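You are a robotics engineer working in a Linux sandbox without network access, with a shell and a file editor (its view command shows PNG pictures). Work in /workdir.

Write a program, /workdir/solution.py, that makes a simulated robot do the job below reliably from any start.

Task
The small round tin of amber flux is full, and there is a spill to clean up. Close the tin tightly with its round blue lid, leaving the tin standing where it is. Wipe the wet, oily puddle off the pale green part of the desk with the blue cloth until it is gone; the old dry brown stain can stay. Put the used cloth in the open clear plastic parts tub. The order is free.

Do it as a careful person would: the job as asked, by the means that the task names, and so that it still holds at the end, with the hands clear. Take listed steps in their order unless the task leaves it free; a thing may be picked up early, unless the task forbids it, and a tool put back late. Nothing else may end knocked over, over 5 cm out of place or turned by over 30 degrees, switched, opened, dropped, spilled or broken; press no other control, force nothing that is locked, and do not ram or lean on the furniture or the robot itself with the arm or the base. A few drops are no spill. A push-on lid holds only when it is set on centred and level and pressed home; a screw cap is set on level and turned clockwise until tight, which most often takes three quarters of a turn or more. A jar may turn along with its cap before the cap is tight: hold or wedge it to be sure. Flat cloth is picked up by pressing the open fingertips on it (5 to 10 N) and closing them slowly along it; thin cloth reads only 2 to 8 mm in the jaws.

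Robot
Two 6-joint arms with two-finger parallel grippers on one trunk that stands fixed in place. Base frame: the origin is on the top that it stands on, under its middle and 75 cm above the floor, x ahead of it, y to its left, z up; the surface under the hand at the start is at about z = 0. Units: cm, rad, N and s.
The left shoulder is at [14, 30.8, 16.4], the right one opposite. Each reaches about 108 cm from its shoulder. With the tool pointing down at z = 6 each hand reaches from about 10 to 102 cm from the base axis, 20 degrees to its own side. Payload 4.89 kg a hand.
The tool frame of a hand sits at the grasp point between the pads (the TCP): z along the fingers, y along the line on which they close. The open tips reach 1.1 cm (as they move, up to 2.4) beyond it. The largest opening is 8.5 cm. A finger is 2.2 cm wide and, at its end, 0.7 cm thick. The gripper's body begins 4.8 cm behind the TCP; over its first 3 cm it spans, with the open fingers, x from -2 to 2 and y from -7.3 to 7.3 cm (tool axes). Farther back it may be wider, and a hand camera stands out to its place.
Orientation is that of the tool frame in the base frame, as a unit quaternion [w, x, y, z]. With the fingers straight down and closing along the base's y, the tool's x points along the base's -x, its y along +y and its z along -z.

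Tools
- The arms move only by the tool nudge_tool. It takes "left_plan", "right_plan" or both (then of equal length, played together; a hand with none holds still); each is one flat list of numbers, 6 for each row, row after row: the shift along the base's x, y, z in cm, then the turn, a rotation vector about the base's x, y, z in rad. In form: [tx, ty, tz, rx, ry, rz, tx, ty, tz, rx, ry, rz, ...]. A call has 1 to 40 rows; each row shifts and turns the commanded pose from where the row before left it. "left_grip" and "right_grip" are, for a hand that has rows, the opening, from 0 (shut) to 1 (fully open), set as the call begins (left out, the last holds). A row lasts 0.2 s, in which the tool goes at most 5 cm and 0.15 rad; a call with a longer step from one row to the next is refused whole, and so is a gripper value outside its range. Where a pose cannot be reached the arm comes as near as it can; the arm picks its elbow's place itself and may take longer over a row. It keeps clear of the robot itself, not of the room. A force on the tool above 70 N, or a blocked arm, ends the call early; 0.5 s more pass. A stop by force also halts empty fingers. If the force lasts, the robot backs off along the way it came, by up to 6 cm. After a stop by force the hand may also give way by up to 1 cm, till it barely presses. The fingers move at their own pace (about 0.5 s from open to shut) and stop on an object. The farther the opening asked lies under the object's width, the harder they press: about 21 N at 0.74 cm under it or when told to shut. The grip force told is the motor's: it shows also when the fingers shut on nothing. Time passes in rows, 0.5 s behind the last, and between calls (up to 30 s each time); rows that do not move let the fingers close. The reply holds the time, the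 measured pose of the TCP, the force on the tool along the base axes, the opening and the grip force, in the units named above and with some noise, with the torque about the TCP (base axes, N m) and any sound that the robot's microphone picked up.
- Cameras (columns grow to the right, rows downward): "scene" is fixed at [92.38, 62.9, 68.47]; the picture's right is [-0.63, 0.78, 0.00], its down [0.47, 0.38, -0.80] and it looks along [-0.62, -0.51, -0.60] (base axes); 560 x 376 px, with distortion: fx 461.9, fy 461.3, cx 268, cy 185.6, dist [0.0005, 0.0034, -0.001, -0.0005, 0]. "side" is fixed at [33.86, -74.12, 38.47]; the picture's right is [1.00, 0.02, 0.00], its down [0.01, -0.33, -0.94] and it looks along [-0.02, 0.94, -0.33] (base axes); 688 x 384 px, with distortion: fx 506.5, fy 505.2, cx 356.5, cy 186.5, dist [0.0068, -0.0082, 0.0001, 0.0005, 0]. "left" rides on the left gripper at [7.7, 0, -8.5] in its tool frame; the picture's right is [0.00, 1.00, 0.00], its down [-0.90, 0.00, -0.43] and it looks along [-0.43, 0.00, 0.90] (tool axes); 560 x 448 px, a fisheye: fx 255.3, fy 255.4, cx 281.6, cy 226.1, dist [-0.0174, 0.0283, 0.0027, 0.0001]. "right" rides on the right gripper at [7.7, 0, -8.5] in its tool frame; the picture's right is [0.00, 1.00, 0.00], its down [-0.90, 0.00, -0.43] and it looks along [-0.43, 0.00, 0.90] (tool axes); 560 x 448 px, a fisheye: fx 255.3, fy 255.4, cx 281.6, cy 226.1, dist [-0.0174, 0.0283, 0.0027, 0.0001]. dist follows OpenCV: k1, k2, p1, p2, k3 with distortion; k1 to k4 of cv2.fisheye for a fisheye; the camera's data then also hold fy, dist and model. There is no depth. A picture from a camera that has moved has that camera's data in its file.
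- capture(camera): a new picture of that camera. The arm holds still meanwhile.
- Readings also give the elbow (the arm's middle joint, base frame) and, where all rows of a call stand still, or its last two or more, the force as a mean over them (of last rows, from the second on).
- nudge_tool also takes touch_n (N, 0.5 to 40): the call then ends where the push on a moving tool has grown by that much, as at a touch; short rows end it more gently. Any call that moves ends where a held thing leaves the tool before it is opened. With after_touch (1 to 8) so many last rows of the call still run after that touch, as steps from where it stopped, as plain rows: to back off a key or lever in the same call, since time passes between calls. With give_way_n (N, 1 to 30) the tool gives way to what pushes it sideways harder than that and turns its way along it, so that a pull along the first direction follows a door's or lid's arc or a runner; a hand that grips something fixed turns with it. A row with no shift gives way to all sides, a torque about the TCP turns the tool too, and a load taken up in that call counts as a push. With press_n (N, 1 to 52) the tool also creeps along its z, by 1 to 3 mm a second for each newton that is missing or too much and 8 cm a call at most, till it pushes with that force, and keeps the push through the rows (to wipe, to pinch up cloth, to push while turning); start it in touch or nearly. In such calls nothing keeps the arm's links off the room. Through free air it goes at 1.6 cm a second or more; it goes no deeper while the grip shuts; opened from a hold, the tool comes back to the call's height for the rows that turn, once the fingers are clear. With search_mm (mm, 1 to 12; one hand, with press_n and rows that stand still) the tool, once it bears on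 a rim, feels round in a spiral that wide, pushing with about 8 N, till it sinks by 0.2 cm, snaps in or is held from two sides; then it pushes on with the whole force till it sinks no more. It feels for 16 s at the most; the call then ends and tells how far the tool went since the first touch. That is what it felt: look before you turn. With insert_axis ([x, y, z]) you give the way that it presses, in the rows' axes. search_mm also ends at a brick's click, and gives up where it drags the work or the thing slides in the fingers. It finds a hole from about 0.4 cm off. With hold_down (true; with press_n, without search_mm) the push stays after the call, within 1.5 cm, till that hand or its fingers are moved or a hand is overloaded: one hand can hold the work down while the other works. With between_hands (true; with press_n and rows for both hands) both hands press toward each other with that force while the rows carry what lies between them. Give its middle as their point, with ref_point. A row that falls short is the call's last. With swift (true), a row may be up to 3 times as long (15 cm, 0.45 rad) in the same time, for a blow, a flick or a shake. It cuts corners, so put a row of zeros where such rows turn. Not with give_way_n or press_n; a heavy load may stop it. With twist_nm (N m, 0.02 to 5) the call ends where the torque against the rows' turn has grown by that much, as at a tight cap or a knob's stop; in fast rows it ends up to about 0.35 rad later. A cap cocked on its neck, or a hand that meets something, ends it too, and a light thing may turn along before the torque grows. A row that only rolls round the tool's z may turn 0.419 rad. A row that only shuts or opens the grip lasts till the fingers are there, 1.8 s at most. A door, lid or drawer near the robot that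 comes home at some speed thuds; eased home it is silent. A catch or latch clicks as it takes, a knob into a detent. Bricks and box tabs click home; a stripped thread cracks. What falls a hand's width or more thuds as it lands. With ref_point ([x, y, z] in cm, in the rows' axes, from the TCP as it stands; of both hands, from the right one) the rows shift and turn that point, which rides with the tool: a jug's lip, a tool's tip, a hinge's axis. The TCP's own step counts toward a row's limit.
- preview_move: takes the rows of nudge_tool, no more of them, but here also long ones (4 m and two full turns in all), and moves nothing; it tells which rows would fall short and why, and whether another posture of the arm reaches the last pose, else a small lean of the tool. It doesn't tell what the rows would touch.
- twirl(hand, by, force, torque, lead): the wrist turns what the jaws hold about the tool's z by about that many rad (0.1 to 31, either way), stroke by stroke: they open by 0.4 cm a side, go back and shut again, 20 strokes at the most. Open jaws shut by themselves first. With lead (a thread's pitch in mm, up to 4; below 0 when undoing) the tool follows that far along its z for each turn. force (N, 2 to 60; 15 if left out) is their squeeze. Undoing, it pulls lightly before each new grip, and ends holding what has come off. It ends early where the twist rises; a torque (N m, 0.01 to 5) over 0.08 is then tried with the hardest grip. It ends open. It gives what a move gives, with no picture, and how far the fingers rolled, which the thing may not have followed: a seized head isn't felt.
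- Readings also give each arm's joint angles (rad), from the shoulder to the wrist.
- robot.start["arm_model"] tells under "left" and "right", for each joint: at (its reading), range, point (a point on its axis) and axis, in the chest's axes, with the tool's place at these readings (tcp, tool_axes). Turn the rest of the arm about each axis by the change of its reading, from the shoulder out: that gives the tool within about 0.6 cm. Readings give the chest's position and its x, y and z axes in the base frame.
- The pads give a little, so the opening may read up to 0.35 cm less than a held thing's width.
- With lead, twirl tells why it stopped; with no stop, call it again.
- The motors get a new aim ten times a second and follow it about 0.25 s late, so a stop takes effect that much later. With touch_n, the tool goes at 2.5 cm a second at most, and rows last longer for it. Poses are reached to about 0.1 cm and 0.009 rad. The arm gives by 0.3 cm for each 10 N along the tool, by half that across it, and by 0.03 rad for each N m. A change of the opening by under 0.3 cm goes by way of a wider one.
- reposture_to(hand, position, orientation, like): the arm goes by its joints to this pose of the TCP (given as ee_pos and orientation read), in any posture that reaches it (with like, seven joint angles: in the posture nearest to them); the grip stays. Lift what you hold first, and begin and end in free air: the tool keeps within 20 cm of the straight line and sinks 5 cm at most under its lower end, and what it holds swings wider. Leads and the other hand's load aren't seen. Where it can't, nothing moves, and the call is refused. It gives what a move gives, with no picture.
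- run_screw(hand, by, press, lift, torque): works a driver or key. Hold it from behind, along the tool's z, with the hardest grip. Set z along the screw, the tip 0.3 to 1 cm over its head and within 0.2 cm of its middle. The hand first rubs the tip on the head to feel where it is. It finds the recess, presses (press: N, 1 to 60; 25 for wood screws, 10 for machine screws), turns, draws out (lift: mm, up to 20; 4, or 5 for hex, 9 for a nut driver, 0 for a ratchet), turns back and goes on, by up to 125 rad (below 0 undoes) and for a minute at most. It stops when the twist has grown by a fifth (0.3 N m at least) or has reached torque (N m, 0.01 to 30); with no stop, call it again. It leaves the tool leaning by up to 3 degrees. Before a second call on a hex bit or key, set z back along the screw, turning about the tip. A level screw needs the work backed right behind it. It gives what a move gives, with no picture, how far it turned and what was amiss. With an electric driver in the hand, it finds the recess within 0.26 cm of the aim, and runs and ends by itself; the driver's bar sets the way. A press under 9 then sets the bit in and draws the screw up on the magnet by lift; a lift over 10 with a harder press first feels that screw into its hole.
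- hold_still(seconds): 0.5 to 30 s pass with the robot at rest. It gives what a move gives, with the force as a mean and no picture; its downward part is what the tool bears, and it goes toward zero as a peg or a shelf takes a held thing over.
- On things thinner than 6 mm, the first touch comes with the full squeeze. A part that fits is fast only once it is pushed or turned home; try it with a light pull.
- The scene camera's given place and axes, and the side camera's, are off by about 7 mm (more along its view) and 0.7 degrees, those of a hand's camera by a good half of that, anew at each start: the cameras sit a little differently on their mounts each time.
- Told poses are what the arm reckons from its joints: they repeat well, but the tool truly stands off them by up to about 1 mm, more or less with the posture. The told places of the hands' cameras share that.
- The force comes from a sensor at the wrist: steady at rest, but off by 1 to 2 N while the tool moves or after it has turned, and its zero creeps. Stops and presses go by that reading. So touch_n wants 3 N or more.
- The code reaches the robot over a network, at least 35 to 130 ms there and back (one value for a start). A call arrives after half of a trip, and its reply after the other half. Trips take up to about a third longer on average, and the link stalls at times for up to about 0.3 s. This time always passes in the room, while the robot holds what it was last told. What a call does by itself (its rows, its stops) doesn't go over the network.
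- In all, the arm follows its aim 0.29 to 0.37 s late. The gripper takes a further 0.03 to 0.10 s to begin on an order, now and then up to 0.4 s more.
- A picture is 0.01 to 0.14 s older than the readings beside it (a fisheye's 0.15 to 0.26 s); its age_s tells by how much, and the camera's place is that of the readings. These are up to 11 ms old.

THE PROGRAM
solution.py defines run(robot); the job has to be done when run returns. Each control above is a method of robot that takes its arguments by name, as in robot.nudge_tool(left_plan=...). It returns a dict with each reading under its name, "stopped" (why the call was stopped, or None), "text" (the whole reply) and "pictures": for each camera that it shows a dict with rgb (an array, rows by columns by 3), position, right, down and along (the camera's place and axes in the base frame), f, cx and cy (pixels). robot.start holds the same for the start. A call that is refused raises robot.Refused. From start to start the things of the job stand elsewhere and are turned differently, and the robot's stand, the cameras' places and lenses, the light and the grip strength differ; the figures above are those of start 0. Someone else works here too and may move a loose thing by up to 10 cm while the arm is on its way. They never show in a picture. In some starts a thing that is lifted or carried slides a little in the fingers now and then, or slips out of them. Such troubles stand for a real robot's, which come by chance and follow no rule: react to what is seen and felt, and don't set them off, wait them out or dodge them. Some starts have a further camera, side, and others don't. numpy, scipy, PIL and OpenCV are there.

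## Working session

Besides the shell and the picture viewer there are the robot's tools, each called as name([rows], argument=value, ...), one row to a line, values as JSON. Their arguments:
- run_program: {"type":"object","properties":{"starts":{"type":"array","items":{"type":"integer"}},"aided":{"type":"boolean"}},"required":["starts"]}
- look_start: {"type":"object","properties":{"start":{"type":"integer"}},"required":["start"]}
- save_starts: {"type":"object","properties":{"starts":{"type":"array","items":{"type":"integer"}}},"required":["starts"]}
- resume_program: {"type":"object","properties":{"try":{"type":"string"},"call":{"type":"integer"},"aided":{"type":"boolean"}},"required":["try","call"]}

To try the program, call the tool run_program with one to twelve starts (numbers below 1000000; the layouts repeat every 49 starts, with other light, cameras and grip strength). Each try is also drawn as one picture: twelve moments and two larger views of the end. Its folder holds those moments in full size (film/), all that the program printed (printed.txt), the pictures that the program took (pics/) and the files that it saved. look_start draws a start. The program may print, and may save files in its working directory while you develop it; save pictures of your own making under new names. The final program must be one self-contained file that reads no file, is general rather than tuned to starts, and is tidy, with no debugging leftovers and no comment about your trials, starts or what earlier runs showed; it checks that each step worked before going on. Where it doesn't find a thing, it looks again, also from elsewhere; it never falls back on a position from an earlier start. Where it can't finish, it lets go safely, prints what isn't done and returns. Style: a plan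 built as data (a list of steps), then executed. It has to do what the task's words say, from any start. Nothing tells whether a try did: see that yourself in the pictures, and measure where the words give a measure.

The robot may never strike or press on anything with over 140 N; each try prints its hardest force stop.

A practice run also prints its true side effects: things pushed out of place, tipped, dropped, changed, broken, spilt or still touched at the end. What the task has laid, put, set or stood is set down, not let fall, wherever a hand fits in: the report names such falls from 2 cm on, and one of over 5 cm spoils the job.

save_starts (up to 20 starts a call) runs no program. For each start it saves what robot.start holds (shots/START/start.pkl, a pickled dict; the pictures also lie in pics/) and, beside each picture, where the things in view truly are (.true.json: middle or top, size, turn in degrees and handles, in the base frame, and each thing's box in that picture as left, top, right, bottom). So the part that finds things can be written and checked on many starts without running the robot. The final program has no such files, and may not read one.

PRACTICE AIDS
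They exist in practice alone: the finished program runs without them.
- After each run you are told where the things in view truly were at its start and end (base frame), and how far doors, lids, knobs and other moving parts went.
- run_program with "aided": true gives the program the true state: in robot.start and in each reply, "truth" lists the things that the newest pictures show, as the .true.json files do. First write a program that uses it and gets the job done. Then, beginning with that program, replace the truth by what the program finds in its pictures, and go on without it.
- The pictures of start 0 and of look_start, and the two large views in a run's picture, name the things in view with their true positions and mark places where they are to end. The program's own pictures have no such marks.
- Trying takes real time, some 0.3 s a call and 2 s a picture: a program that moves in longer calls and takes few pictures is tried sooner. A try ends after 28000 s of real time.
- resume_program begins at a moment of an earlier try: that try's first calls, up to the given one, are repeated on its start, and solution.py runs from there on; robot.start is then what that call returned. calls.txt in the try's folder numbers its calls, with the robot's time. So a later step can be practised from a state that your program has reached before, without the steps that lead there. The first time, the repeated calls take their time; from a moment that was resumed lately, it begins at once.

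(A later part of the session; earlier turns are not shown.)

```bash
cd /workdir; cat src/c_disc.py src/d_find.py
```

```text
# ---------------------------------------------------------------- seeing tin and lid

Outline = namedtuple("Outline", "view place radius rays")
# The fingers' yaw; how far along it from a disc they come down; which way along it they draw the tin.
Way = namedtuple("Way", "yaw run_up draw", defaults=(0.0, 0.0, 0))


class Spot:
    """A disc at one place: its outlines in a hand's pictures, and how the fingers best come at it."""

    def __init__(self, disc, place, way=Way()):
        self.disc, self.place, self.way, self.outlines = disc, np.array(place, float), way, []


def trace(view, disc, centre, reach):
    """Points where the disc's colour ends, on spokes from a guessed centre."""
    spokes = unit(np.linspace(0, 2 * math.pi, 96, endpoint=False))
    radii = np.arange(disc.radius - reach - 0.2, disc.radius + reach + 0.2, 0.02)
    rgb, _ = view.colours(centre + at(spokes[:, None] * radii[:, None], 0))
    colour = disc.sign * (rgb[..., 0] - rgb[..., 2])
    fall = -ndimage.gaussian_filter1d(colour, 2.5, axis=1, order=1, mode="nearest")
    rows, k = np.arange(len(spokes)), 10 + fall[:, 10:-10].argmax(1)
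    before, peak, after = fall[rows, k - 1], fall[rows, k], fall[rows, k + 1]
    shift = np.clip((after - before) / np.maximum(2 * (2 * peak - before - after), 1e-6), -1, 1)
    edge = spokes * (radii[k] + 0.02 * shift)[:, None]
    return edge[(peak > 0.9) & (disc.sign * warmth(rgb[rows, k - 10]) > 0.25)]


def fit_circle(points, radius):
    """A circle of about this radius through most of the points, and which of them lie on it."""
    def misses(q):
        return np.r_[np.linalg.norm(points - q[:2], axis=1) - q[2], 0.15 * (q[2] - radius)]
    q = np.array([0, 0, radius], float)
    for scale in (0.2, 0.04):
        q = least_squares(misses, q, loss="cauchy", f_scale=scale).x
    return q[:2], q[2], np.abs(misses(q)[:-1]) < 0.08


def outline(view, disc, guess):
    """The outline of the flux or of the lid's label close to a guessed point, or None."""
    centre = np.array(guess, float)
    for reach in (0.9, 0.5, 0.25):
        edge = trace(view, disc, centre, reach)
        if len(edge) < 20:
            return None
        middle, radius, close = fit_circle(edge, disc.radius)
        points = centre + at(edge[close], 0)
        centre = centre + at(middle, 0)
    if close.sum() < 65 or abs(radius / disc.radius - 1) > 0.11:
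        return None
    return Outline(view, centre, radius, view.rays(points))


def circle(seen, mount, z):
    """The centre and radius that an outline has at height z."""
    origin, axes = seen.view.pose(mount)
    rays = seen.rays @ axes.T
    points = rays[:, :2] * ((z - origin[2]) / rays[:, 2:])
    x, y, rest = np.linalg.lstsq(np.c_[2 * points, np.ones(len(points))], (points ** 2).sum(1), rcond=None)[0]
    return np.array([origin[0] + x, origin[1] + y, math.sqrt(rest + x * x + y * y)])


def calibrate(spots):
    """The camera's mount error and the spots' places that fit all outlines best, and the worst miss."""
    usual = np.array([(spot.disc.height, spot.disc.radius) for spot in spots])

    def misses(q):
        return np.array([circle(seen, q[:6], z) - (x, y, radius)
                         for spot, (x, y, z, radius) in zip(spots, q[6:].reshape(-1, 4))
                         for seen in spot.outlines])

    def cost(q):
        odd = q[6:].reshape(-1, 4)[:, 2:] - usual
        return np.r_[(misses(q) / (0.02, 0.02, 0.04)).ravel(), q[:6] / MOUNT_SPREAD,
                     np.arcsinh(odd[:, 0] / 0.06), odd[:, 1] / 0.05]

    start = np.concatenate([np.zeros(6)] + [np.r_[spot.place, spot.disc.radius] for spot in spots])
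    q = least_squares(cost, start, x_scale="jac").x
    return q[:6], q[6:].reshape(-1, 4)[:, :3], float(np.abs(misses(q)).max())


def disc_hints(view, disc, z=None):
    """Places where a round spot of the disc's colour and size shows, each with a score."""
    grid = Grid(*DESK, 0.25)
    core = grid.disc(1.6).astype(np.float32)
    core /= core.sum()
    rgb, seen = view.plan(grid, disc.height if z is None else z)
    hue = warmth(rgb) if disc.sign > 0 else 2 * blueness(rgb)
    smooth = grid.blur(hue, 0.3)
    around = np.sort([np.roll(smooth, tuple(np.rint(step / grid.step).astype(int)), (0, 1))
                      for step in 3.2 * unit(np.arange(12) * math.pi / 6)], axis=0)
    score = cv2.filter2D(hue, -1, core) - around[-3]
    if disc.sign > 0:  # flux is smooth, brass wool is not
        light = lightness(rgb)
        score -= 9 * cv2.filter2D(np.abs(light - grid.blur(light, 0.4)), -1, core)
    score[cv2.erode(seen.astype(np.uint8), grid.disc(1.8)) == 0] = 0
    peaks = (score == ndimage.maximum_filter(score, 15)) & (score > 0.2)
    return [(grid.place(cell), float(score[tuple(cell)])) for cell in np.argwhere(peaks)]


def disc_in(view, disc, near):
    """The disc's outline within a hand's breadth of a point, lying on the desk or on something, or None."""
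    for z in (near[2], disc.height, disc.height + 3):
        hints = sorted(disc_hints(view, disc, z), key=lambda hint: -hint[1])
        for xy in [xy for xy, _ in hints if apart(xy, near) < 14] + [near]:
            seen = outline(view, disc, at(xy, z))
            if seen:
                return seen
    return None


def label_near(view, near):
    """The middle of the lid's label within a hand's breadth of a point, however the lid leans, or None."""
    grid = Grid.around(near, 14, 0.2)
    rgb, seen = view.plan(grid, near[2])
    mask = ((blueness(grid.blur(rgb, 0.1)) > 0.2) & seen).astype(np.uint8)
    mask = ndimage.binary_fill_holes(cv2.morphologyEx(mask, cv2.MORPH_CLOSE, grid.disc(0.4))).astype(np.uint8)
    parts = patches(cv2.morphologyEx(mask, cv2.MORPH_OPEN, grid.disc(1.2)))
    border = ~ndimage.binary_erosion(seen, iterations=2)
    middles = [grid.xy[part].mean(0) for part in parts
               if 8 < part.sum() * grid.step ** 2 < 28 and not (part & border).any()]
    return at(min(middles, key=lambda xy: apart(xy, near)), near[2]) if middles else None


def meeting(sights):
    """The point nearest to lines of sight, each given as a view and a point, and the worst miss."""
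    rays = [(view.origin, (point - view.origin) / np.linalg.norm(point - view.origin)) for view, point in sights]
    across = np.vstack([np.eye(3) - np.outer(ray, ray) for _, ray in rays])
    offsets = np.concatenate([origin - ray * (ray @ origin) for origin, ray in rays])
    point = np.linalg.lstsq(across, offsets, rcond=None)[0]
    return point, float(np.abs(across @ point - offsets).max())


def clutter(views, spot):
    """Maps of what stands beside a disc and of what reaches above it.

    A point in space is taken only if it looks dark or edged in all the views.
    """
    grid = Grid.around(spot.place, 8, 0.1)
    foot = spot.place[2] - spot.disc.height
    levels = foot + np.arange(0.6, 4.7, 0.4)
    taken = np.ones((len(levels),) + grid.xy.shape[:2], np.float32)
    for view in views:
        def miss(points, z):
            rays = points - view.origin
            return np.linalg.norm((view.origin - spot.place)[:2]
                                  + rays[..., :2] * ((z - view.origin[2]) / rays[..., 2:]), axis=-1)
        for layer, z in zip(taken, levels):
            points = at(grid.xy, z)
            rgb, seen = view.colours(points)
            light = grid.blur(lightness(rgb), 0.07)
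            slope = np.hypot(*np.gradient(light, grid.step))
            busy = np.clip(np.maximum(slope - 0.6, 3 * (np.percentile(light[seen], 70) - light - 0.8)), 0, 1)
            top = miss(points, spot.place[2])
            itself = np.minimum(top, miss(points, foot)) < LID_RADIUS + 0.15
            if spot.disc is FLUX:
                bare = top < FLUX.radius - 0.35
                busy = np.where(bare, np.clip(slope - 0.9, 0, 1), busy)
                itself &= ~bare
            busy = cv2.dilate(np.where(itself, 0, busy).astype(np.float32), grid.disc(0.1))
            np.minimum(layer, np.where(seen, busy, 1), out=layer)
    return grid, taken.max(0), taken[levels > spot.place[2] + 0.8].max(0)


def approaches(views, spot, moves, tin=None):
    """Ways to make one of the moves, each a run-up and a draw; those clearest of other things come first."""
    grid, beside, above = clutter(views, spot)
    if tin is not None:
        beside[np.linalg.norm(grid.xy - tin.place[:2], axis=-1) < LID_RADIUS] = 1

    def nearness(gap):
        return np.exp(-np.maximum(gap, 0) / 0.3) * grid.step ** 2

    def cost(way):
        offset = grid.xy - spot.place[:2]
        along, across = offset @ unit(way.yaw), np.abs(offset @ unit(way.yaw + math.pi / 2))
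        stops = (way.run_up, HOOK_START * way.draw, -HOOK_START * way.draw)
        beyond = np.abs(along - np.clip(along, min(stops), max(stops)))
        fingers = np.hypot(np.maximum(beyond - 1.1, 0), np.maximum(np.abs(across - 3.3) - 0.9, 0))
        presser = np.hypot(np.maximum(np.abs(along) - 1.1, 0), np.maximum(np.abs(across - 1.65) - 0.4, 0))
        swept, lowered, drawn = (np.hypot(gap, across) - LID_RADIUS
                                 for gap in (beyond, along - way.run_up, along - HOOK_START * way.draw))
        return ((beside * (nearness(fingers) + 0.4 * nearness(swept) + 0.4 * nearness(drawn))).sum()
                + (above * (nearness(lowered) + nearness(presser))).sum()
                + 0.03 * abs(way.yaw) + 0.02 * abs(way.run_up))

    return sorted((Way(yaw, *move) for yaw in np.radians(np.arange(-135, 136, 15)) for move in moves), key=cost)


# ---------------------------------------------------------------- seeing cloth, puddle and tub

Cloth = namedtuple("Cloth", "centre yaw points")
Puddle = namedtuple("Puddle", "centre points")
Tub = namedtuple("Tub", "centre yaw score seen_twice", defaults=(False,))


def cloth_in(view, z):
    """The largest stretch of deep blue, taken to lie at height z, or None."""
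    grid = Grid(*DESK, 0.25)
    rgb, seen = view.plan(grid, z)
    mask = ((blueness(grid.blur(rgb, 0.2)) > 0.22) & seen).astype(np.uint8)
    mask = cv2.morphologyEx(mask, cv2.MORPH_CLOSE, grid.disc(0.5))
    parts = patches(cv2.morphologyEx(mask, cv2.MORPH_OPEN, grid.disc(1.0)))
    if not parts or parts[0].sum() * grid.step ** 2 < 45:
        return None
    points = grid.xy[parts[0]]
    depth = ndimage.distance_transform_edt(parts[0])
    inner = grid.xy[depth > 0.6 * depth.max()]
    centre = inner[np.linalg.norm(inner - points.mean(0), axis=1).argmin()]
    _, (length, breadth), degrees = cv2.minAreaRect(points.astype(np.float32))
    yaw = math.radians(degrees) + (math.pi / 2 if breadth > length else 0)
    period = math.pi if max(length, breadth) > 1.3 * min(length, breadth) else math.pi / 2
    return Cloth(centre, (yaw + period / 2) % period - period / 2, points)


def puddles_in(view, least_area=3.0, least_tint=0.06):
    """Sharp-edged olive blots on the pale desk, largest first; brown ones do not count."""
    grid = Grid(*DESK, 0.2)
    rgb, seen = view.plan(grid, 0)
    rgb = grid.blur(rgb, 0.15)
    tint = np.log((rgb[..., 1] + 12) / (rgb[..., 2] + 12))
    red = np.log((rgb[..., 0] + 12) / (rgb[..., 1] + 12))
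    light = lightness(rgb)
    levels = np.clip(128 + 200 * tint, 0, 255).astype(np.uint8)
    excess = tint - (cv2.medianBlur(levels, 71).astype(np.float32) - 128) / 200
    bright = np.percentile(light[seen], 85) if seen.any() else np.inf
    mask = ((excess > least_tint) & seen & (light > bright - 1.1)).astype(np.uint8)
    labels, count = ndimage.label(cv2.morphologyEx(mask, cv2.MORPH_OPEN, grid.disc(0.25)))
    found = []
    for part in (labels == i + 1 for i in range(count)):
        if not least_area <= part.sum() * grid.step ** 2 <= 150:
            continue
        away = ndimage.distance_transform_edt(~ndimage.binary_fill_holes(part)) * grid.step
        ring = (away > 0.3) & (away < 0.9)
        step = np.median(tint[part]) - np.percentile(tint[ring], 75)
        on_pale_desk = (seen[ring].all() and np.median(red[ring]) < 0.15
                        and np.ptp(np.percentile(light[ring], (10, 90))) < 0.6
                        and -0.1 < np.median(light[ring]) - np.median(light[part]) < 0.5)
        olive = np.median(red[part]) - np.median(red[ring]) < 0.2 * step
        if on_pale_desk and olive and step > least_tint:
            found.append(Puddle(grid.xy[part].mean(0), grid.xy[part]))
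    return sorted(found, key=lambda p: -len(p.points))


def tub_rim(yaw, grow=0.0):
    """Evenly spaced points of the tub's rim about its middle, and the outward directions there."""
    half = np.array(TUB_SIZE) / 2 - TUB_CORNER
    points, normals = [], []
    for quarter, corner in enumerate(half * [(1, 1), (-1, 1), (-1, -1), (1, -1)]):
        turn = quarter * math.pi / 2
        length = 2 * half[(quarter + 1) % 2]
        for back in np.arange(length, 0, -0.8):
            points.append(corner - back * unit(turn + math.pi / 2))
            normals.append(unit(turn))
        for bend in np.arange(4) * math.pi / 8:
            points.append(corner)
            normals.append(unit(turn + bend))
    axes = np.array([unit(yaw), unit(yaw + math.pi / 2)])
    return (np.array(points) + (TUB_CORNER + grow) * np.array(normals)) @ axes, np.array(normals) @ axes


def tub_in(view):
    """The tub by its rim, a pale line of known shape and height, or None."""
    grid = Grid(*DESK, 0.25)
    rgb, seen = view.plan(grid, TUB_RIM)
    light = grid.blur(np.log(rgb.min(-1) + 12), 0.15)
    seen &= blueness(rgb) < 0.22
    ridges = []
    for across in unit(np.arange(12) * math.pi / 12):
        sides = np.maximum(grid.read(light, grid.xy + 0.75 * across), grid.read(light, grid.xy - 0.75 * across))
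        ridges.append(np.clip((light - sides) / 0.15, 0, 1) * seen)
    ridges = np.pad(np.array(ridges, np.float32), ((0, 0), (60, 60), (60, 60)))
    best = Tub(None, 0.0, 0.0)
    for yaw in np.radians(np.arange(-90, 90, 2)):
        points, normals = tub_rim(yaw)
        kinds = np.rint(np.arctan2(normals[:, 1], normals[:, 0]) * 12 / math.pi).astype(int) % 12
        votes = np.zeros(light.shape, np.float32)
        for kind, (i, j) in zip(kinds, np.rint(points / grid.step).astype(int) + 60):
            votes += ridges[kind, i:i + light.shape[0], j:j + light.shape[1]]
        if votes.max() / len(points) > best.score:
            cell = np.unravel_index(votes.argmax(), votes.shape)
            best = Tub(grid.place(cell), yaw, float(votes.max()) / len(points))
    return best if best.score > 0.48 else None


def rim_share(view, tub):
    """Of the part of the tub's rim that is in sight, the share that shows where it is expected."""
    points, normals = tub_rim(tub.yaw)
    across = np.linspace(-1.5, 1.5, 31)
    rgb, seen = view.colours(at(tub.centre + points[:, None] + normals[:, None] * across[:, None], TUB_RIM))
    light = ndimage.gaussian_filter1d(np.log(rgb.min(-1) + 12), 1.5, axis=1)
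    ridge = (light[:, 7:-7] - np.maximum(light[:, :-14], light[:, 14:])).max(1)
    in_sight = seen.all(1) & (blueness(rgb[:, 15]) < 0.22)
    return ((ridge > 0.15) & in_sight).sum() / max(in_sight.sum(), 1)


def within_tub(tub, points):
    """How far the points lie inside the tub's rim."""
    offset = np.abs((points - tub.centre) @ np.array([unit(tub.yaw), unit(tub.yaw + math.pi / 2)]).T)
    return (np.array(TUB_SIZE) / 2 - offset).min(-1)
```

```bash
cd /workdir; cat src/e_hand.py
```

```text
# ---------------------------------------------------------------- moving

STILL = np.zeros(6)

# A held thing: the opening below which it is gone, and where and how it can be put back.
Load = namedtuple("Load", "name least_width home yaw")


class Hand:
    """One arm, which works with its fingers pointing down."""

    def __init__(self, robot, side):
        self.robot, self.side = robot, side
        self.base = np.array(robot.start["arm_model"][side]["point"][0][:2], float)
        self.mount, self.spots = np.zeros(6), []
        self.holding, self.heard_snap = None, False
        self.read(robot.start)

    def read(self, reply):
        w, x, y, z = reply[f"{self.side}_orientation"]
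        self.turn = Rotation.from_quat([x, y, z, w])
        self.yaw = bearing(self.turn.apply([-1, 0, 0]))
        self.pos = np.array(reply[f"{self.side}_ee_pos"], float)
        self.width = float(reply[f"{self.side}_width"])

    def plan(self, rows):
        return {f"{self.side}_plan": [float(value) for row in rows for value in row]}

    def nudge(self, rows, grip=None, **how):
        """Plays rows until they end or are stopped, and returns the last reply."""
        if grip is not None:
            how[f"{self.side}_grip"] = float(min(grip, 1))
        for first in range(0, len(rows), 40):
            reply = self.robot.nudge_tool(**self.plan(rows[first:first + 40]), **how)
            self.read(reply)
            self.heard_snap |= "snap" in reply["text"]
            if reply["stopped"]:
                break
        load = self.holding
        if load and (self.width < load.least_width or "left the tool" in (reply["stopped"] or "")):
            self.holding = None
            raise Setback(f"the {load.name} slipped out of the fingers")
        return reply

    def rows(self, poses, pace, swivel=0.14):
        """Rows that lead straight from pose to pose, each given as x, y, z and yaw."""
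        upright = (downward(self.yaw) * self.turn.inv()).as_rotvec()
        count = 1 + int(np.linalg.norm(upright) / 0.08)
        rows, last = [np.r_[0, 0, 0, upright / count]] * count, np.r_[self.pos, self.yaw]
        for pose in poses:
            step, last = pose - last, pose
            count = max(1, math.ceil(np.linalg.norm(step[:3]) / pace), math.ceil(abs(step[3]) / swivel))
            rows += [np.r_[step[:3], 0, 0, step[3]] / count] * count
        return rows

    def route(self, xy, z, yaw, over):
        """Poses that lead up to a height, round the arm's base to a place, and down."""
        start, end = np.r_[self.pos[:2], max(self.pos[2], over), self.yaw], np.r_[xy[:2], max(z, over), yaw]
        ends = np.array([start[:2], end[:2]]) - self.base
        bearings, radii = [bearing(e) for e in ends], np.linalg.norm(ends, axis=1)
        poses = []
        for share in np.linspace(0, 1, 2 + int(abs(bearings[1] - bearings[0]) / 0.7)):
            place = self.base + np.interp(share, (0, 1), radii) * unit(np.interp(share, (0, 1), bearings))
            poses.append(np.r_[place, (start + share * (end - start))[2:]])
        return poses + [np.r_[xy[:2], z, yaw]]

    def reaches(self, xy, z, yaw, over=LOW):
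        """Whether the hand can get there, with its camera clear of the robot's pole."""
        if np.linalg.norm(xy[:2] - CAMERA_BACK * unit(yaw)) < 10:
            return False
        rows = self.rows(self.route(xy, z, yaw, over), 100, 3)
        return "fall short" not in self.robot.preview_move(**self.plan(rows))["text"]

    def go(self, xy, z, yaw=None, over=LOW, grip=None, pace=4.0):
        """Travels to a place, not lower than over on the way, and comes to rest there."""
        xy, yaw = np.asarray(xy, float), self.yaw if yaw is None else yaw
        for _ in range(3):  # after a press the arm springs back, and may stop as if it had lost something
            reply = self.nudge(self.rows(self.route(xy, z, yaw, over), pace) + [STILL] * 3, grip)
            if reply["stopped"] and "left the tool" not in reply["stopped"]:
                break
            if np.linalg.norm(self.pos - at(xy, z)) < 0.5:
                return
        raise Setback(f"the {self.side} hand did not arrive: {reply['stopped'] or 'out of reach'}")

    def rise(self, z, pace=2.0):
        self.go(self.pos, max(z, self.pos[2]), over=0, pace=pace)

    def feel(self, xy, z, pace=0.3):
        """Creeps straight to a point, and tells whether it touched something on the way."""
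        return bool(self.nudge(self.rows([np.r_[xy[:2], z, self.yaw]], pace) + [STILL], touch_n=4)["stopped"])

    def press(self, force, rows=6, grip=None):
        self.nudge([STILL] * rows, grip, press_n=force)

    def open_to(self, grip):
        self.holding = None
        self.nudge([STILL] * 4, grip)

    def look(self):
        return View(self.robot.capture(camera=self.side)["pictures"][self.side], self.mount)


class Bench:
    """The two hands, and what is known of the things."""

    def __init__(self, robot):
        self.robot = robot
        self.left, self.right = Hand(robot, "left"), Hand(robot, "right")
        self.hand, self.swing = self.left, 0.0
        self.views = [View(picture) for picture in robot.start["pictures"].values()]
        self.tin = self.lid = self.lid_home = self.label = None
        self.cloth = self.puddle = self.tub = None

    def shoulder_gap(self, swing, xy):
        """The level gap from a place to the left shoulder, with that arm swung to a bearing."""
        offset = np.asarray(xy)[:2] - self.left.base
        return math.hypot(max(offset @ unit(swing - math.pi / 2) - SHOULDER_LENGTH, 0),
                          max(abs(offset @ unit(swing)) - SHOULDER_RADIUS, 0))

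    def use(self, *places):
        """Chooses the hand that suits the places, moves the other arm aside and returns the hand."""
        if self.hand.holding:
            return self.hand
        cramped = any(apart(xy, self.left.base) < CRAMPED for xy in places)
        if cramped or (self.hand is self.right and all(xy[1] < 24 for xy in places)):
            needed = next((swing for swing in np.radians(np.arange(50, WIDEST_SWING, 2))
                           if all(self.shoulder_gap(swing, xy) > 10 for xy in places)), math.radians(WIDEST_SWING))
            self.swing = max(self.swing, needed)
            rest = self.left.base + LEFT_STRETCH * unit(self.swing) + ARM_OFFSET * unit(self.swing - math.pi / 2)
            self.hand, idle = self.right, self.left
        else:
            self.hand, idle, rest, self.swing = self.left, self.right, np.array(RIGHT_REST), 0.0
        if apart(idle.pos, rest) > 1:
            idle.go(rest, HIGH + 4, 0.0, over=HIGH)
        return self.hand

    def look_at(self, xy, z=HIGH, yaws=(0.0, 0.7, -0.7, 1.4, -1.4)):
        """A picture from above a place, at the first yaw that can be reached, or None."""
        offset = np.asarray(xy, float)[:2] - self.left.base
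        xy = self.left.base + offset * max(1, (CRAMPED + 2) / np.linalg.norm(offset))
        hand = self.use(xy)
        for yaw in yaws:
            if hand.reaches(xy, z, yaw, z):
                hand.go(xy, z, yaw, over=z)
                self.views = self.views[-7:] + [hand.look()]
                return self.views[-1]
        return None

    def search(self, name, last, hints_in, confirm):
        """Looks where a thing last was, then where pictures hint at it, surveying more as needed."""
        tried = []
        for station in (None,) + STATIONS:
            if station is not None:
                self.look_at(station)
            hints = [hint for view in self.views for hint in hints_in(view)]
            support = [own + sum(score for other, score in hints if apart(other, xy) < 4) for xy, own in hints]
            places = [hints[i][0] for i in np.argsort(support)[::-1]]
            for xy in ([] if last is None else [last]) + places:
                if all(apart(xy, other) > 4 for other in tried):
                    tried.append(xy)
                    found = confirm(xy)
                    if found is not None:
                        return found
                    if station is None and len(tried) >= 2:
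                        break
        raise Setback(f"the {name} was not found")
```

```bash
cd /workdir; sed -n 1,480p src/f_steps.py
```

```text
# ---------------------------------------------------------------- closing the tin

ON_RAY = -3.5  # how far along its yaw from a disc the hand stands, to see it where it would see a held lid


def find_disc(bench, disc, last, sighted):
    def confirm(xy):
        for yaws in ((0.0, 0.7, -0.7), (-0.9, 0.9)):
            view = bench.look_at(xy, 20, yaws)
            place = view and sighted(view, at(xy, disc.height))
            if place is not None:
                return Spot(disc, place)
        return None

    def hints_in(view):
        return [hint for hint in disc_hints(view, disc) if hint[0][1] > -15]
    return bench.search(disc.name, last and last.place, hints_in, confirm)


def find_lid(bench):
    bench.lid = find_disc(bench, LABEL, bench.lid, label_near)


def find_tin(bench):
    def sighted(view, near):
        seen = disc_in(view, FLUX, near)
        return seen and seen.place
    bench.tin = find_disc(bench, FLUX, bench.tin, sighted)


def stand_over(hand, spot, yaw, ahead=0.0, z=LOW):
    hand.go(spot.place[:2] + ahead * unit(yaw), z + max(spot.place[2] - FLUX.height, 0), yaw, pace=2.5)


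def views_around(hand, spot):
    """Yields pictures of a spot from one side after another."""
    hand.open_to(AROUND_LID)
    for yaw in (0.8, -0.8, 0.0, -1.4, 1.4, 0.4, -0.4):
        if hand.reaches(spot.place, 11, yaw, 11):
            stand_over(hand, spot, yaw, z=11)
            yield hand.look()


def ways_to(hand, spot, views, moves, tin=None):
    """Yields the best ways that the hand can reach."""
    for way in approaches(views, spot, moves, tin)[:8 * len(moves)]:
        poses = ((0, spot.place[2] + 1.5), (way.run_up, LOW), (ON_RAY, LOW))
        if all(hand.reaches(spot.place[:2] + ahead * unit(way.yaw), z, way.yaw) for ahead, z in poses):
            yield way


def add_outline(hand, spot, view):
    """Adds the disc's outline from a picture, calibrates with it, and tells whether it showed."""
    seen = disc_in(view, spot.disc, spot.place)
    if seen is None:
        return False
    if not spot.outlines:
        spot.place = seen.place
    spot.outlines.append(seen)
    spots = [other for other in hand.spots[-3:] if other is not spot] + [spot]
    mount, places, miss = calibrate(spots)
    if miss > 0.15:
        hand.spots = []
        raise Setback(f"the views of the {spot.disc.name} disagree")
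    hand.mount, hand.spots = mount, spots
    for each, place in zip(spots, places):
        each.place = place
    return True


def study(hand, spot, moves):
    """Measures a disc from several sides and chooses the way for the fingers."""
    for view in views_around(hand, spot):
        if add_outline(hand, spot, view) and len(spot.outlines) == 3:
            break
    if len(spot.outlines) < 2:
        raise Setback(f"the {spot.disc.name} could not be measured")
    views = [View(seen.view.picture, hand.mount) for seen in spot.outlines]
    for spot.way in islice(ways_to(hand, spot, views, moves), 4):
        for ahead in (ON_RAY, 0):
            stand_over(hand, spot, spot.way.yaw, ahead)
            showed = add_outline(hand, spot, hand.look())
        if showed:
            return
    raise Setback(f"no clear way to the {spot.disc.name} was found")


def study_tin(bench):
    moves = [(run_up * draw, draw) for draw in (1, -1) for run_up in (-HOOK_START, 3.0)]
    study(bench.use(bench.tin.place, bench.lid.place), bench.tin, moves)


def study_lid(bench):
    study(bench.hand, bench.lid, [(0.0, 0)])
    if bench.lid_home is None or apart(bench.lid_home.place, bench.tin.place) < 7:
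        bench.lid_home = bench.lid


def took_hold(bench):
    """Lowers the open fingers past the lid, shuts them on its edge, and tells whether they hold it."""
    hand, lid, home = bench.hand, bench.lid, bench.lid_home
    touched = hand.feel(lid.place, lid.place[2] + 0.5)
    if hand.pos[2] > lid.place[2] + 1.3:
        return False
    hand.rise(hand.pos[2] + (0.4 if touched else 0.7))
    hand.open_to(HOLD_LID)
    if abs(hand.width - 2 * LID_RADIUS) > 0.4:
        hand.open_to(AROUND_LID)
        return False
    hand.holding = Load("lid", 2 * LID_RADIUS - 0.6, home.place, home.way.yaw)
    return True


def label_in_hand(hand, view, near):
    """The middle of the held lid's label near a point, both in the tool frame."""
    seen = outline(view, LABEL, hand.pos + hand.turn.apply(near))
    if seen is None:
        raise Setback("the lid is askew in the fingers")
    return hand.turn.inv().apply(seen.place - hand.pos)


def grip_lid(bench):
    hand, lid = bench.hand, bench.lid
    hand.go(lid.place, lid.place[2] + 3.3, lid.way.yaw, grip=AROUND_LID)
    seen = outline(hand.look(), LABEL, lid.place)
    if seen is None or apart(seen.place, lid.place) > 0.3:
        raise Setback("the lid has moved")
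    if not took_hold(bench):
        drag_lid_away(bench, [seen.view for seen in lid.outlines])
        raise Setback("the fingers found no hold on the lid")
    bench.label = label_in_hand(hand, hand.look(), hand.turn.inv().apply(lid.place - hand.pos))


def carry_lid(bench):
    """Carries the lid over the tin, sees how it now sits in the fingers and that the tin is still there."""
    hand, tin = bench.hand, bench.tin
    bench.lid = Spot(LABEL, bench.lid.place)
    hand.go(tin.place, max(LOW, hand.pos[2]), tin.way.yaw, pace=2.5)
    bench.lid = Spot(LABEL, tin.place)
    view = hand.look()
    bench.label = label_in_hand(hand, view, bench.label)
    if (np.abs(np.linalg.norm(trace(view, FLUX, tin.place, 0.5), axis=1) - FLUX.radius) < 0.15).sum() < 16:
        raise Setback("the tin has moved")


def lower_lid(bench):
    """Brings the lid down until it touches the rim, a little short of the tin's middle."""
    hand, tin = bench.hand, bench.tin
    goal = tin.place + (0, 0, TIN_HEIGHT - FLUX.height + LABEL.height) - downward(tin.way.yaw).apply(bench.label)
    start, short = (goal[:2] + ahead * unit(tin.way.yaw) for ahead in (tin.way.run_up, -HOOK_START * tin.way.draw))
    hover = goal[2] + 0.45
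    if apart(start, short) > 0.1:
        hand.go(start, LOW)
    if hand.feel(start, hover, 0.4) or hand.feel(short, hover):
        raise Setback("the lid met something on its way to the tin")
    if not hand.feel(short, goal[2] - 0.6, 0.1):
        raise Setback("the lid did not meet the tin")


def hook_lid(bench):
    """Hooks the lid's heel over the rim, which centres the tin under it, lays it level and lets go."""
    hand, tin = bench.hand, bench.tin
    draw, up = at(tin.way.draw * unit(tin.way.yaw), 0), np.array([0, 0, 1.0])
    heel = (TIN_HEIGHT - FLUX.height + tin.place[2] - hand.pos[2]) * up - LID_RADIUS * draw
    tilt = HOOK_TILT * np.cross(draw, up)
    rows = ([np.r_[0.15 * up, 0, 0, 0]] + [np.r_[-(HOOK_DEPTH + 0.1) * up, tilt] / 4] * 4
            + [np.r_[(HOOK_START + HOOK_DRAW) * draw, 0, 0, 0] / 8] * 8 + [STILL])
    if hand.nudge(rows, ref_point=heel.tolist(), touch_n=6)["stopped"]:
        raise Setback("the lid caught on something")
    heel = Rotation.from_rotvec(tilt).apply(heel)
    hand.nudge([np.r_[0.2 * draw, -tilt] / 8] * 8 + [STILL], ref_point=heel.tolist(), touch_n=8)
    hand.holding, hand.heard_snap = None, False
    bench.tin = Spot(FLUX, at(hand.pos + hand.turn.apply(bench.label), tin.place[2]), tin.way)
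    hand.press(5, rows=6)
    hand.open_to(AROUND_LID)
    hand.rise(hand.pos[2] + 2.0, pace=0.8)


def pressed_home(hand, tin):
    """Presses on the lid with the fingertips; its height and its snap tell whether it is home."""
    home = tin.place[2] - FLUX.height + CLOSED_HEIGHT + TIPS
    hand.open_to(ON_LID)
    touched = hand.feel(tin.place, home - 0.6, 0.2)
    if touched:
        hand.press(28, rows=12)
    proud = hand.pos[2] - home
    hand.rise(LOW, pace=0.8)
    return touched and -0.4 < proud < (0.3 if hand.heard_snap else 0.05)


def press_lid(bench):
    if not pressed_home(bench.hand, bench.tin):
        raise Setback("the lid did not go home")


def check_tin(bench):
    hand, tin = bench.hand, bench.tin
    hand.go(tin.place, 11, tin.way.yaw, grip=AROUND_LID)
    label = label_near(hand.look(), tin.place + (0, 0, CLOSED_HEIGHT - FLUX.height))
    if label is None or apart(label, tin.place) > 1.0:
        raise Setback("the lid is not seen on the tin")
    return True


def settle_lid(bench):
    """After a mishap: presses the lid home if it is nearly so, or else lays it flat on the desk."""
    if bench.lid_home is None:
        return False
    lid, tin = bench.lid, bench.tin
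    hand = bench.use(lid.place)
    sights = ((view, label_near(view, lid.place)) for view in views_around(hand, lid))
    sights = list(islice((sight for sight in sights if sight[1] is not None), 3))
    place, miss = meeting(sights) if len(sights) > 1 else (None, np.inf)
    if miss > 0.6:
        raise Setback("the lid could not be measured")
    lid.place = place
    if place[2] < LABEL.height + 0.3:
        return False
    if apart(place, tin.place) < 0.5:
        stand_over(hand, tin, tin.way.yaw)
        if pressed_home(hand, tin):
            return check_tin(bench)
    views, tried = [view for view, _ in sights], []
    for yaw, run_up, _ in ways_to(hand, lid, views, [(-3.0, 0), (3.0, 0)], tin):
        if len(tried) < 2 and all(abs(math.sin(yaw - other)) > 0.4 for other in tried):
            tried.append(yaw)
            hand.go(place, place[2] + 3.3, yaw, over=place[2] + 5.5, grip=AROUND_LID)
            if took_hold(bench):
                return lift_lid_away(bench, run_up * unit(yaw))
    drag_lid_away(bench, views)
    raise Setback("the lid could not be lifted from where it lay")


def lift_lid_away(bench, escape):
    """Takes the held lid back to its first place; if something is over it, by a level escape."""
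    hand, tin = bench.hand, bench.tin
    seat = hand.pos
    hand.feel(seat, seat[2] + 0.7)
    if hand.feel(seat, seat[2] + 2.5):
        hand.feel(seat, seat[2] + 0.6)
        hand.feel(seat[:2] + escape, seat[2] + 0.6)
    elif apart(seat, tin.place) < 0.6 and len(trace(hand.look(), FLUX, tin.place, 0.9)) < 8:
        hand.feel(seat, seat[2] - 0.3)
        hand.open_to(AROUND_LID)
        raise Setback("the lid sticks on the tin")
    put_back(bench)
    bench.lid = Spot(LABEL, bench.lid_home.place)


def drag_lid_away(bench, views):
    """Slides the lid out into the open, with the fingertips on its label."""
    hand, place = bench.hand, bench.lid.place
    yaw, run_up, _ = approaches(views, bench.lid, [(-4.0, 0), (4.0, 0)], bench.tin)[0]
    away = run_up * unit(yaw)
    hand.rise(place[2] + 5)
    hand.go(place[:2] + 0.2 * away, place[2] + 5, over=0, grip=0.1)
    if hand.feel(hand.pos, place[2] + TIPS - 1):
        hand.nudge([np.r_[away, 0, 0, 0, 0] / 20] * 20, press_n=4)
        bench.lid = Spot(LABEL, at(hand.pos, LABEL.height))


def put_back(bench):
    """Sets down what the hand holds where it came from, lets go and rises."""
    hand = bench.hand
    load, height = hand.holding, max(hand.pos[2], LOW)
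    if load:
        hand.go(load.home, height, load.yaw, pace=2.5)
        hand.feel(load.home, 1.3, 0.45)
    if load or hand.width > 4.5:
        hand.open_to(AROUND_LID)
    hand.rise(height)
    hand.open_to(AROUND_LID)


# ---------------------------------------------------------------- wiping and putting away

CARRY, ASIDE = 19.0, 20.0  # the height at which the cloth hangs free; how far beside it the camera sees well


def find_puddle(bench):
    if bench.puddle is not None:
        return

    def confirm(xy):
        view = bench.look_at(xy, 16)
        return view and next((p for p in puddles_in(view) if apart(p.centre, xy) < 5), None)
    bench.puddle = bench.search("puddle", None, lambda view: [(p.centre, 1.0) for p in puddles_in(view)], confirm)


def find_cloth(bench):
    if bench.hand.holding:
        return

    def confirm(xy):
        for _ in range(3):
            view = bench.look_at(xy[:2] + (5, 0), 18)
            cloth = view and cloth_in(view, 0.5)
            if cloth is None or apart(cloth.centre, xy) < 3:
                return cloth
            xy = cloth.centre
        return None

    def hints_in(view):
        cloth = cloth_in(view, 0.5)
        return [(cloth.centre, len(cloth.points))] if cloth else []
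    bench.cloth = bench.search("cloth", bench.cloth and bench.cloth.centre, hints_in, confirm)


def pinch_cloth(bench):
    if bench.hand.holding:
        return
    hand, cloth = bench.hand, bench.cloth
    hand.go(cloth.centre, 9, cloth.yaw, over=9, grip=0.8)
    view = hand.look()
    now, in_sight = cloth_in(view, 0.5), view.pixels(at(cloth.points, 0.5))[2]
    if now is None or not in_sight.any() or apart(now.points.mean(0), cloth.points[in_sight].mean(0)) > 2.5:
        raise Setback("the cloth has moved")
    if not hand.feel(cloth.centre, 1.0, 0.45):
        raise Setback("the fingers did not meet the cloth")
    hand.press(7, rows=4)
    for grip in (0.6, 0.4, 0.2, 0.0):
        hand.press(7, rows=3, grip=grip)
    if not 0.15 < hand.width < 3.0:
        hand.open_to(0.8)
        raise Setback("the cloth was not pinched up")
    hand.holding = Load("cloth", 0.1, cloth.centre, cloth.yaw)
    hand.rise(CARRY)


def wipe(bench):
    hand, puddle = bench.hand, bench.puddle
    yaw = 0.0
    if bench.tin is not None and apart(bench.tin.place, puddle.centre) < 16:
        yaw = bearing(bench.tin.place[:2] - puddle.centre) % math.pi - math.pi / 2
    hand.go(puddle.centre, 6, yaw, over=CARRY, pace=2.5)
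    if not hand.feel(puddle.centre, 1.5, 0.4):
        raise Setback("the cloth did not meet the desk")
    reach = np.linalg.norm(puddle.points - puddle.centre, axis=1).max()
    turns = np.linspace(0, 1, 79)
    spiral = (reach * np.sin(math.pi * turns))[:, None] * unit(turns * 12 * math.pi)
    reply = hand.nudge([np.r_[step, 0, 0, 0, 0] for step in np.diff(spiral, axis=0)], press_n=6)
    if reply["stopped"]:
        raise Setback(f"the wiping was stopped: {reply['stopped']}")
    hand.rise(CARRY)


def check_desk(bench):
    hand, puddle = bench.hand, bench.puddle
    for offset in ((4, ASIDE), (4, -ASIDE), (16, 0)):
        hand.go(puddle.centre + offset, CARRY, 0.0, over=CARRY, pace=2.5)
        view = hand.look()
        left = [p for p in puddles_in(view, 0.4) if apart(p.centre, puddle.centre) < 8]
        if left:
            bench.puddle = left[0]
            raise Setback("some of the puddle is left")
        rgb, seen = view.colours(at(puddle.points[None], 0))
        if seen.all() and (blueness(rgb) < 0.22).all():
            return True
    raise Setback("the wiped place could not be seen")


def find_tub(bench):
    hand = bench.hand
    for xy in ((47, 8), (47, -8), (40, 20), (55, -20)):
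        hand.go(xy, HIGH, 0.0, over=CARRY, pace=2.5)
        tub = tub_in(hand.look())
        if tub:
            bench.tub = tub._replace(seen_twice=bench.tub is not None and apart(tub.centre, bench.tub.centre) < 1.5)
            return
    raise Setback("the tub was not found")


def stow_cloth(bench):
    hand, tub = bench.hand, bench.tub
    hand.go(tub.centre, 20, tub.yaw, over=HIGH, pace=2.5)
    hand.feel(tub.centre, 8.0, 0.5)
    if not tub.seen_twice and rim_share(hand.look(), tub) < 0.8:
        raise Setback("the tub has moved")
    hand.open_to(0.5)
    hand.rise(20, pace=1.0)


def check_tub(bench):
    view = bench.look_at(bench.tub.centre + (5, 0), 22)
    tub, cloth = view and tub_in(view), view and cloth_in(view, TUB_RIM)
    if not tub or not cloth or (within_tub(tub, cloth.points) > -0.5).mean() < 0.7:
        raise Setback("the cloth is not seen to lie in the tub")
    return True


def steady_cloth(bench):
    """Brings the hand up, with the cloth if it still holds it."""
    hand = bench.hand
    if not hand.holding:
        hand.open_to(0.8)
    hand.rise(CARRY)


def clear_hands(bench):
    put_back(bench)
    bench.hand.rise(CARRY)


# ---------------------------------------------------------------- the plan

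# A step raises Setback if its check fails, and returns True once it has seen the job's goal reached.
Job = namedtuple("Job", "goal steps recovery tries")

PLAN = [
    Job("close the tin",
        [find_lid, settle_lid, find_tin, study_tin, study_lid, grip_lid, carry_lid, lower_lid, hook_lid,
         press_lid, check_tin], put_back, 10),
    Job("wipe up the puddle",
        [find_puddle, find_cloth, pinch_cloth, wipe, check_desk], steady_cloth, 6),
    Job("put the cloth in the tub",
        [find_cloth, pinch_cloth, find_tub, stow_cloth, check_tub], steady_cloth, 5),
]


def attempt(bench, steps):
    """Runs steps until one fails or reports the goal, and tells whether the goal was reached."""
    for step in steps:
        try:
            if step(bench):
                return True
        except (Setback, bench.robot.Refused, ValueError) as trouble:
            print(f"{step.__name__}: {trouble}")
            break
    return False


def run(robot):
    bench = Bench(robot)
    for job in PLAN:
        for _ in range(job.tries):
            if attempt(bench, job.steps):
                print(f"done: {job.goal}")
                break
            attempt(bench, [job.recovery])
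        else:
            print(f"NOT DONE: {job.goal}")
    attempt(bench, [clear_hands])
```

```bash
cd /workdir; cat src/z_dev.py; cat brief.sh drops.sh; ls runs | tail; ./brief.sh 024 | cut -c1-220 | head -120
```

```text
# ================================================================ development only
import time as _time
_log = open('log.txt', 'w')
def log(*a): print(*a, file=_log, flush=True)
np.set_printoptions(precision=2, suppress=True, linewidth=200)
_T = {}
def _truth(rep):
    for t in rep.get('truth') or []:
        if 'centre' not in t: continue
        n = t['name']
        if n in ('flux tin', 'flux tin lid', 'microfibre cloth', 'clear parts tub', 'cordless soldering iron'):
            new = (t['centre'], t.get('tilt'), t.get('own_corners'), t.get('top_z'))
            if _T.get(n) != new: log('      TRUE', n, *[v for v in new if v is not None])
            _T[n] = new
class _Robot:
    def __init__(s, r): s.r = r; s.start = r.start; s.Refused = r.Refused; s.n = 0; s.p = 0; _truth(r.start)
    def nudge_tool(s, **k):
        rep = s.r.nudge_tool(**k); s.n += 1
        h = 'left' if 'left_plan' in k else 'right'
        ex = [l for l in rep['text'].split('\n') if not l.startswith(('left_', 'right_', 'chest', 'clock', 'left joints', 'right joints', 'stopped'))]
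        log(s.n, rep['clock'], h[0], len(k[h + '_plan']) // 6, {a: b for a, b in k.items() if 'plan' not in a} or '', rep[h + '_ee_pos'], 'F', rep[h + '_wrist_force'], 'w', rep[h + '_width'], rep[h + '_grasp_force'], (rep['stopped'] or '')[:70], ex or '')
        _truth(rep); return rep
    def capture(s, **k):
        rep = s.r.capture(**k); s.n += 1; s.p += 1; log(s.n, 'capture', k['camera'], 'pic', s.p); _truth(rep); return rep
    def preview_move(s, **k):
        rep = s.r.preview_move(**k); s.n += 1
        if 'short' in rep['text']: log(s.n, 'preview', rep['text'][:130])
        return rep
_rs = rim_share
def _wrap(name, show):
    f = globals()[name]
    def g(*a, **k):
        r = f(*a, **k); log('   ', name, show(r, *a)); return r
    globals()[name] = g
_wrap('calibrate', lambda r, s: (r[0][:3], r[1].round(2).tolist(), round(r[2], 3)))
_wrap('label_in_hand', lambda r, *a: r.round(3).tolist())
_wrap('approaches', lambda r, *a: [(round(math.degrees(y)), b, d) for y, b, d in r[:5]])
_wrap('tub_in', lambda r, *a: r)
_wrap('cloth_in', lambda r, *a: r and (r.centre, round(r.yaw, 2), len(r.points) // 16))
_wrap('puddles_in', lambda r, *a: [(p.centre, len(p.points) / 25) for p in r])
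_wrap('rim_share', lambda r, v, t: (r, [round(_rs(v, t._replace(centre=t.centre + d)), 2) for d in ((3, 0), (-3, 0), (0, 3), (0, -3), (5, 5), (-6, 4))]))
_wrap('meeting', lambda r, *a: r)
_wrap('label_near', lambda r, *a: r)
def _logged(s):
    def g(bench):
        log('==', s.__name__)
        if s.__name__ == 'lower_lid': log('    GOAL', bench.tin.place - downward(bench.tin.way.yaw).apply(bench.label), 'tin', bench.tin.place, bench.tin.way)
        try: return s(bench)
        except Exception as e:
            log('!!', type(e).__name__, e)
            if not isinstance(e, Setback):
                import traceback; log(traceback.format_exc())
            raise
    g.__name__ = s.__name__
    return g
_attempt = attempt
def attempt(bench, steps): return _attempt(bench, [_logged(s) for s in steps])
_run = run
def run(robot):
    if globals().get('_ONLY'): PLAN[:] = [PLAN[i] for i in _ONLY]
    _run(_Robot(robot))
_carry = carry_lid
_state = {'n': 0}
def _dropping(bench):
    if _state['n'] >= globals().get('_DROPS', 0): return _carry(bench)
    _state['n'] += 1
    hand, tin = bench.hand, bench.tin
    rng = np.random.default_rng(int(abs(tin.place[0]) * 1000) + _state['n'])
    bench.lid = Spot(LABEL, bench.lid.place)
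    rows = hand.rows(hand.route(tin.place[:2], LOW, tin.way.yaw, LOW), 2.5)
    k = int(rng.integers(5, len(rows) + 2))
    hand.nudge(rows[:k])
    log('   DROP at', hand.pos, k, len(rows))
    hand.holding = None
    hand.nudge(rows[k:k + 3] + [STILL] * 3, 0.75)
    raise Setback('dev drop')
_dropping.__name__ = 'carry_lid'
PLAN[0].steps[PLAN[0].steps.index(carry_lid)] = _dropping
#!/bin/bash
# brief.sh NNN : short account of each try of a batch
for d in /workdir/runs/$1_*; do echo "## $(basename $d): $(grep -c '== find_lid' $d/log.txt) tin rounds; $(grep -c snap $d/log.txt) snap; leant $(grep -c leant $d/log.txt)"
grep -E "^!!|Traceback|Error|rim_share|GOAL" $d/log.txt | cut -c1-170 | sed 's/np.float64//g'
grep "press_n': 28" $d/log.txt | cut -c1-120 | tail -2; done
#!/bin/bash
for d in /workdir/runs/$1_*; do echo "## $(basename $d): $(grep -c '== find_lid' $d/log.txt) rounds; $(grep -c snap $d/log.txt) snap; leant $(grep -c leant $d/log.txt); $(cat $d/printed.txt | tail -1)"
awk '/TRUE flux tin lid/{l=$0} /TRUE flux tin \[/{t=$0} /DROP/{print} /^!!/{print} /== settle_lid/{print "   settle:", l, "|", t} /meeting/{print} /Traceback/{print}' $d/log.txt | sed 's/  */ /g; s/TRUE flux //g' | grep -v "dev drop" | cut -c1-150; done
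023_start19
023_start22
023_start49
023_start53
023_start7
024_start102
024_start110
024_start119
024_start124
024_start98
## 024_start102: 5 tin rounds; 1 snap; leant 0
!! Setback dev drop
!! Setback dev drop
!! Setback the lid slipped out of the fingers
!! Setback dev drop
    GOAL [20.02 27.26  3.01] tin [20.02 27.22  1.6 ] Way(yaw=(0.5235987755982988), run_up=-3.0, draw=-1)
334 495.2 r 12 {'press_n': 28} [19.43, 27.08, 4.18] F [-3.0, -2.1, 28.4] w 2.63 3.5  ['heard: snap']
## 024_start110: 4 tin rounds; 1 snap; leant 0
!! Setback dev drop
!! Setback dev drop
!! Setback dev drop
    GOAL [18.62 20.97  3.05] tin [18.67 21.08  1.61] Way(yaw=(0.0), run_up=-3.0, draw=-1)
266 363.3 r 12 {'press_n': 28} [18.08, 21.28, 4.15] F [-2.2, -3.1, 28.7] w 2.64 4.6  ['heard: snap']
## 024_start119: 4 tin rounds; 1 snap; leant 0
!! Setback dev drop
!! Setback dev drop
!! Setback dev drop
    GOAL [35.1  22.78  3.14] tin [35.21 22.77  1.67] Way(yaw=(0.0), run_up=3.0, draw=1)
211 270.1 l 12 {'press_n': 28} [35.27, 22.94, 4.57] F [-1.9, 4.1, 25.9] w 2.72 5.8  
285 382.7 l 12 {'press_n': 28} [35.94, 22.71, 4.24] F [-3.2, -0.2, 28.6] w 2.72 4.2  
## 024_start124: 6 tin rounds; 1 snap; leant 0
!! Setback the lid slipped out of the fingers
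!! Setback dev drop
!! Setback the lid could not be lifted from where it lay
!! Setback the lid could not be lifted from where it lay
!! Setback dev drop
    GOAL [19.9   4.61  3.18] tin [19.9   4.64  1.63] Way(yaw=(-0.5235987755982988), run_up=-3.0, draw=-1)
472 564.0 l 12 {'press_n': 28} [19.37, 4.79, 4.15] F [-2.9, 1.2, 26.4] w 2.59 3.2  ['heard: snap']
## 024_start98: 6 tin rounds; 1 snap; leant 0
!! Setback dev drop
!! Setback dev drop
!! Setback the lid could not be lifted from where it lay
!! Setback dev drop
    GOAL [30.75 13.91  3.09] tin [30.69 13.91  1.66] Way(yaw=(-0.2617993877991494), run_up=-3.0, draw=-1)
!! Setback the lid did not go home
341 422.1 l 12 {'press_n': 28} [30.24, 14.06, 4.55] F [-1.3, 1.6, 28.0] w 2.64 4.4  
362 457.2 l 12 {'press_n': 28} [30.2, 14.06, 4.18] F [-2.9, 0.9, 29.2] w 2.52 3.3  ['heard: snap']
```

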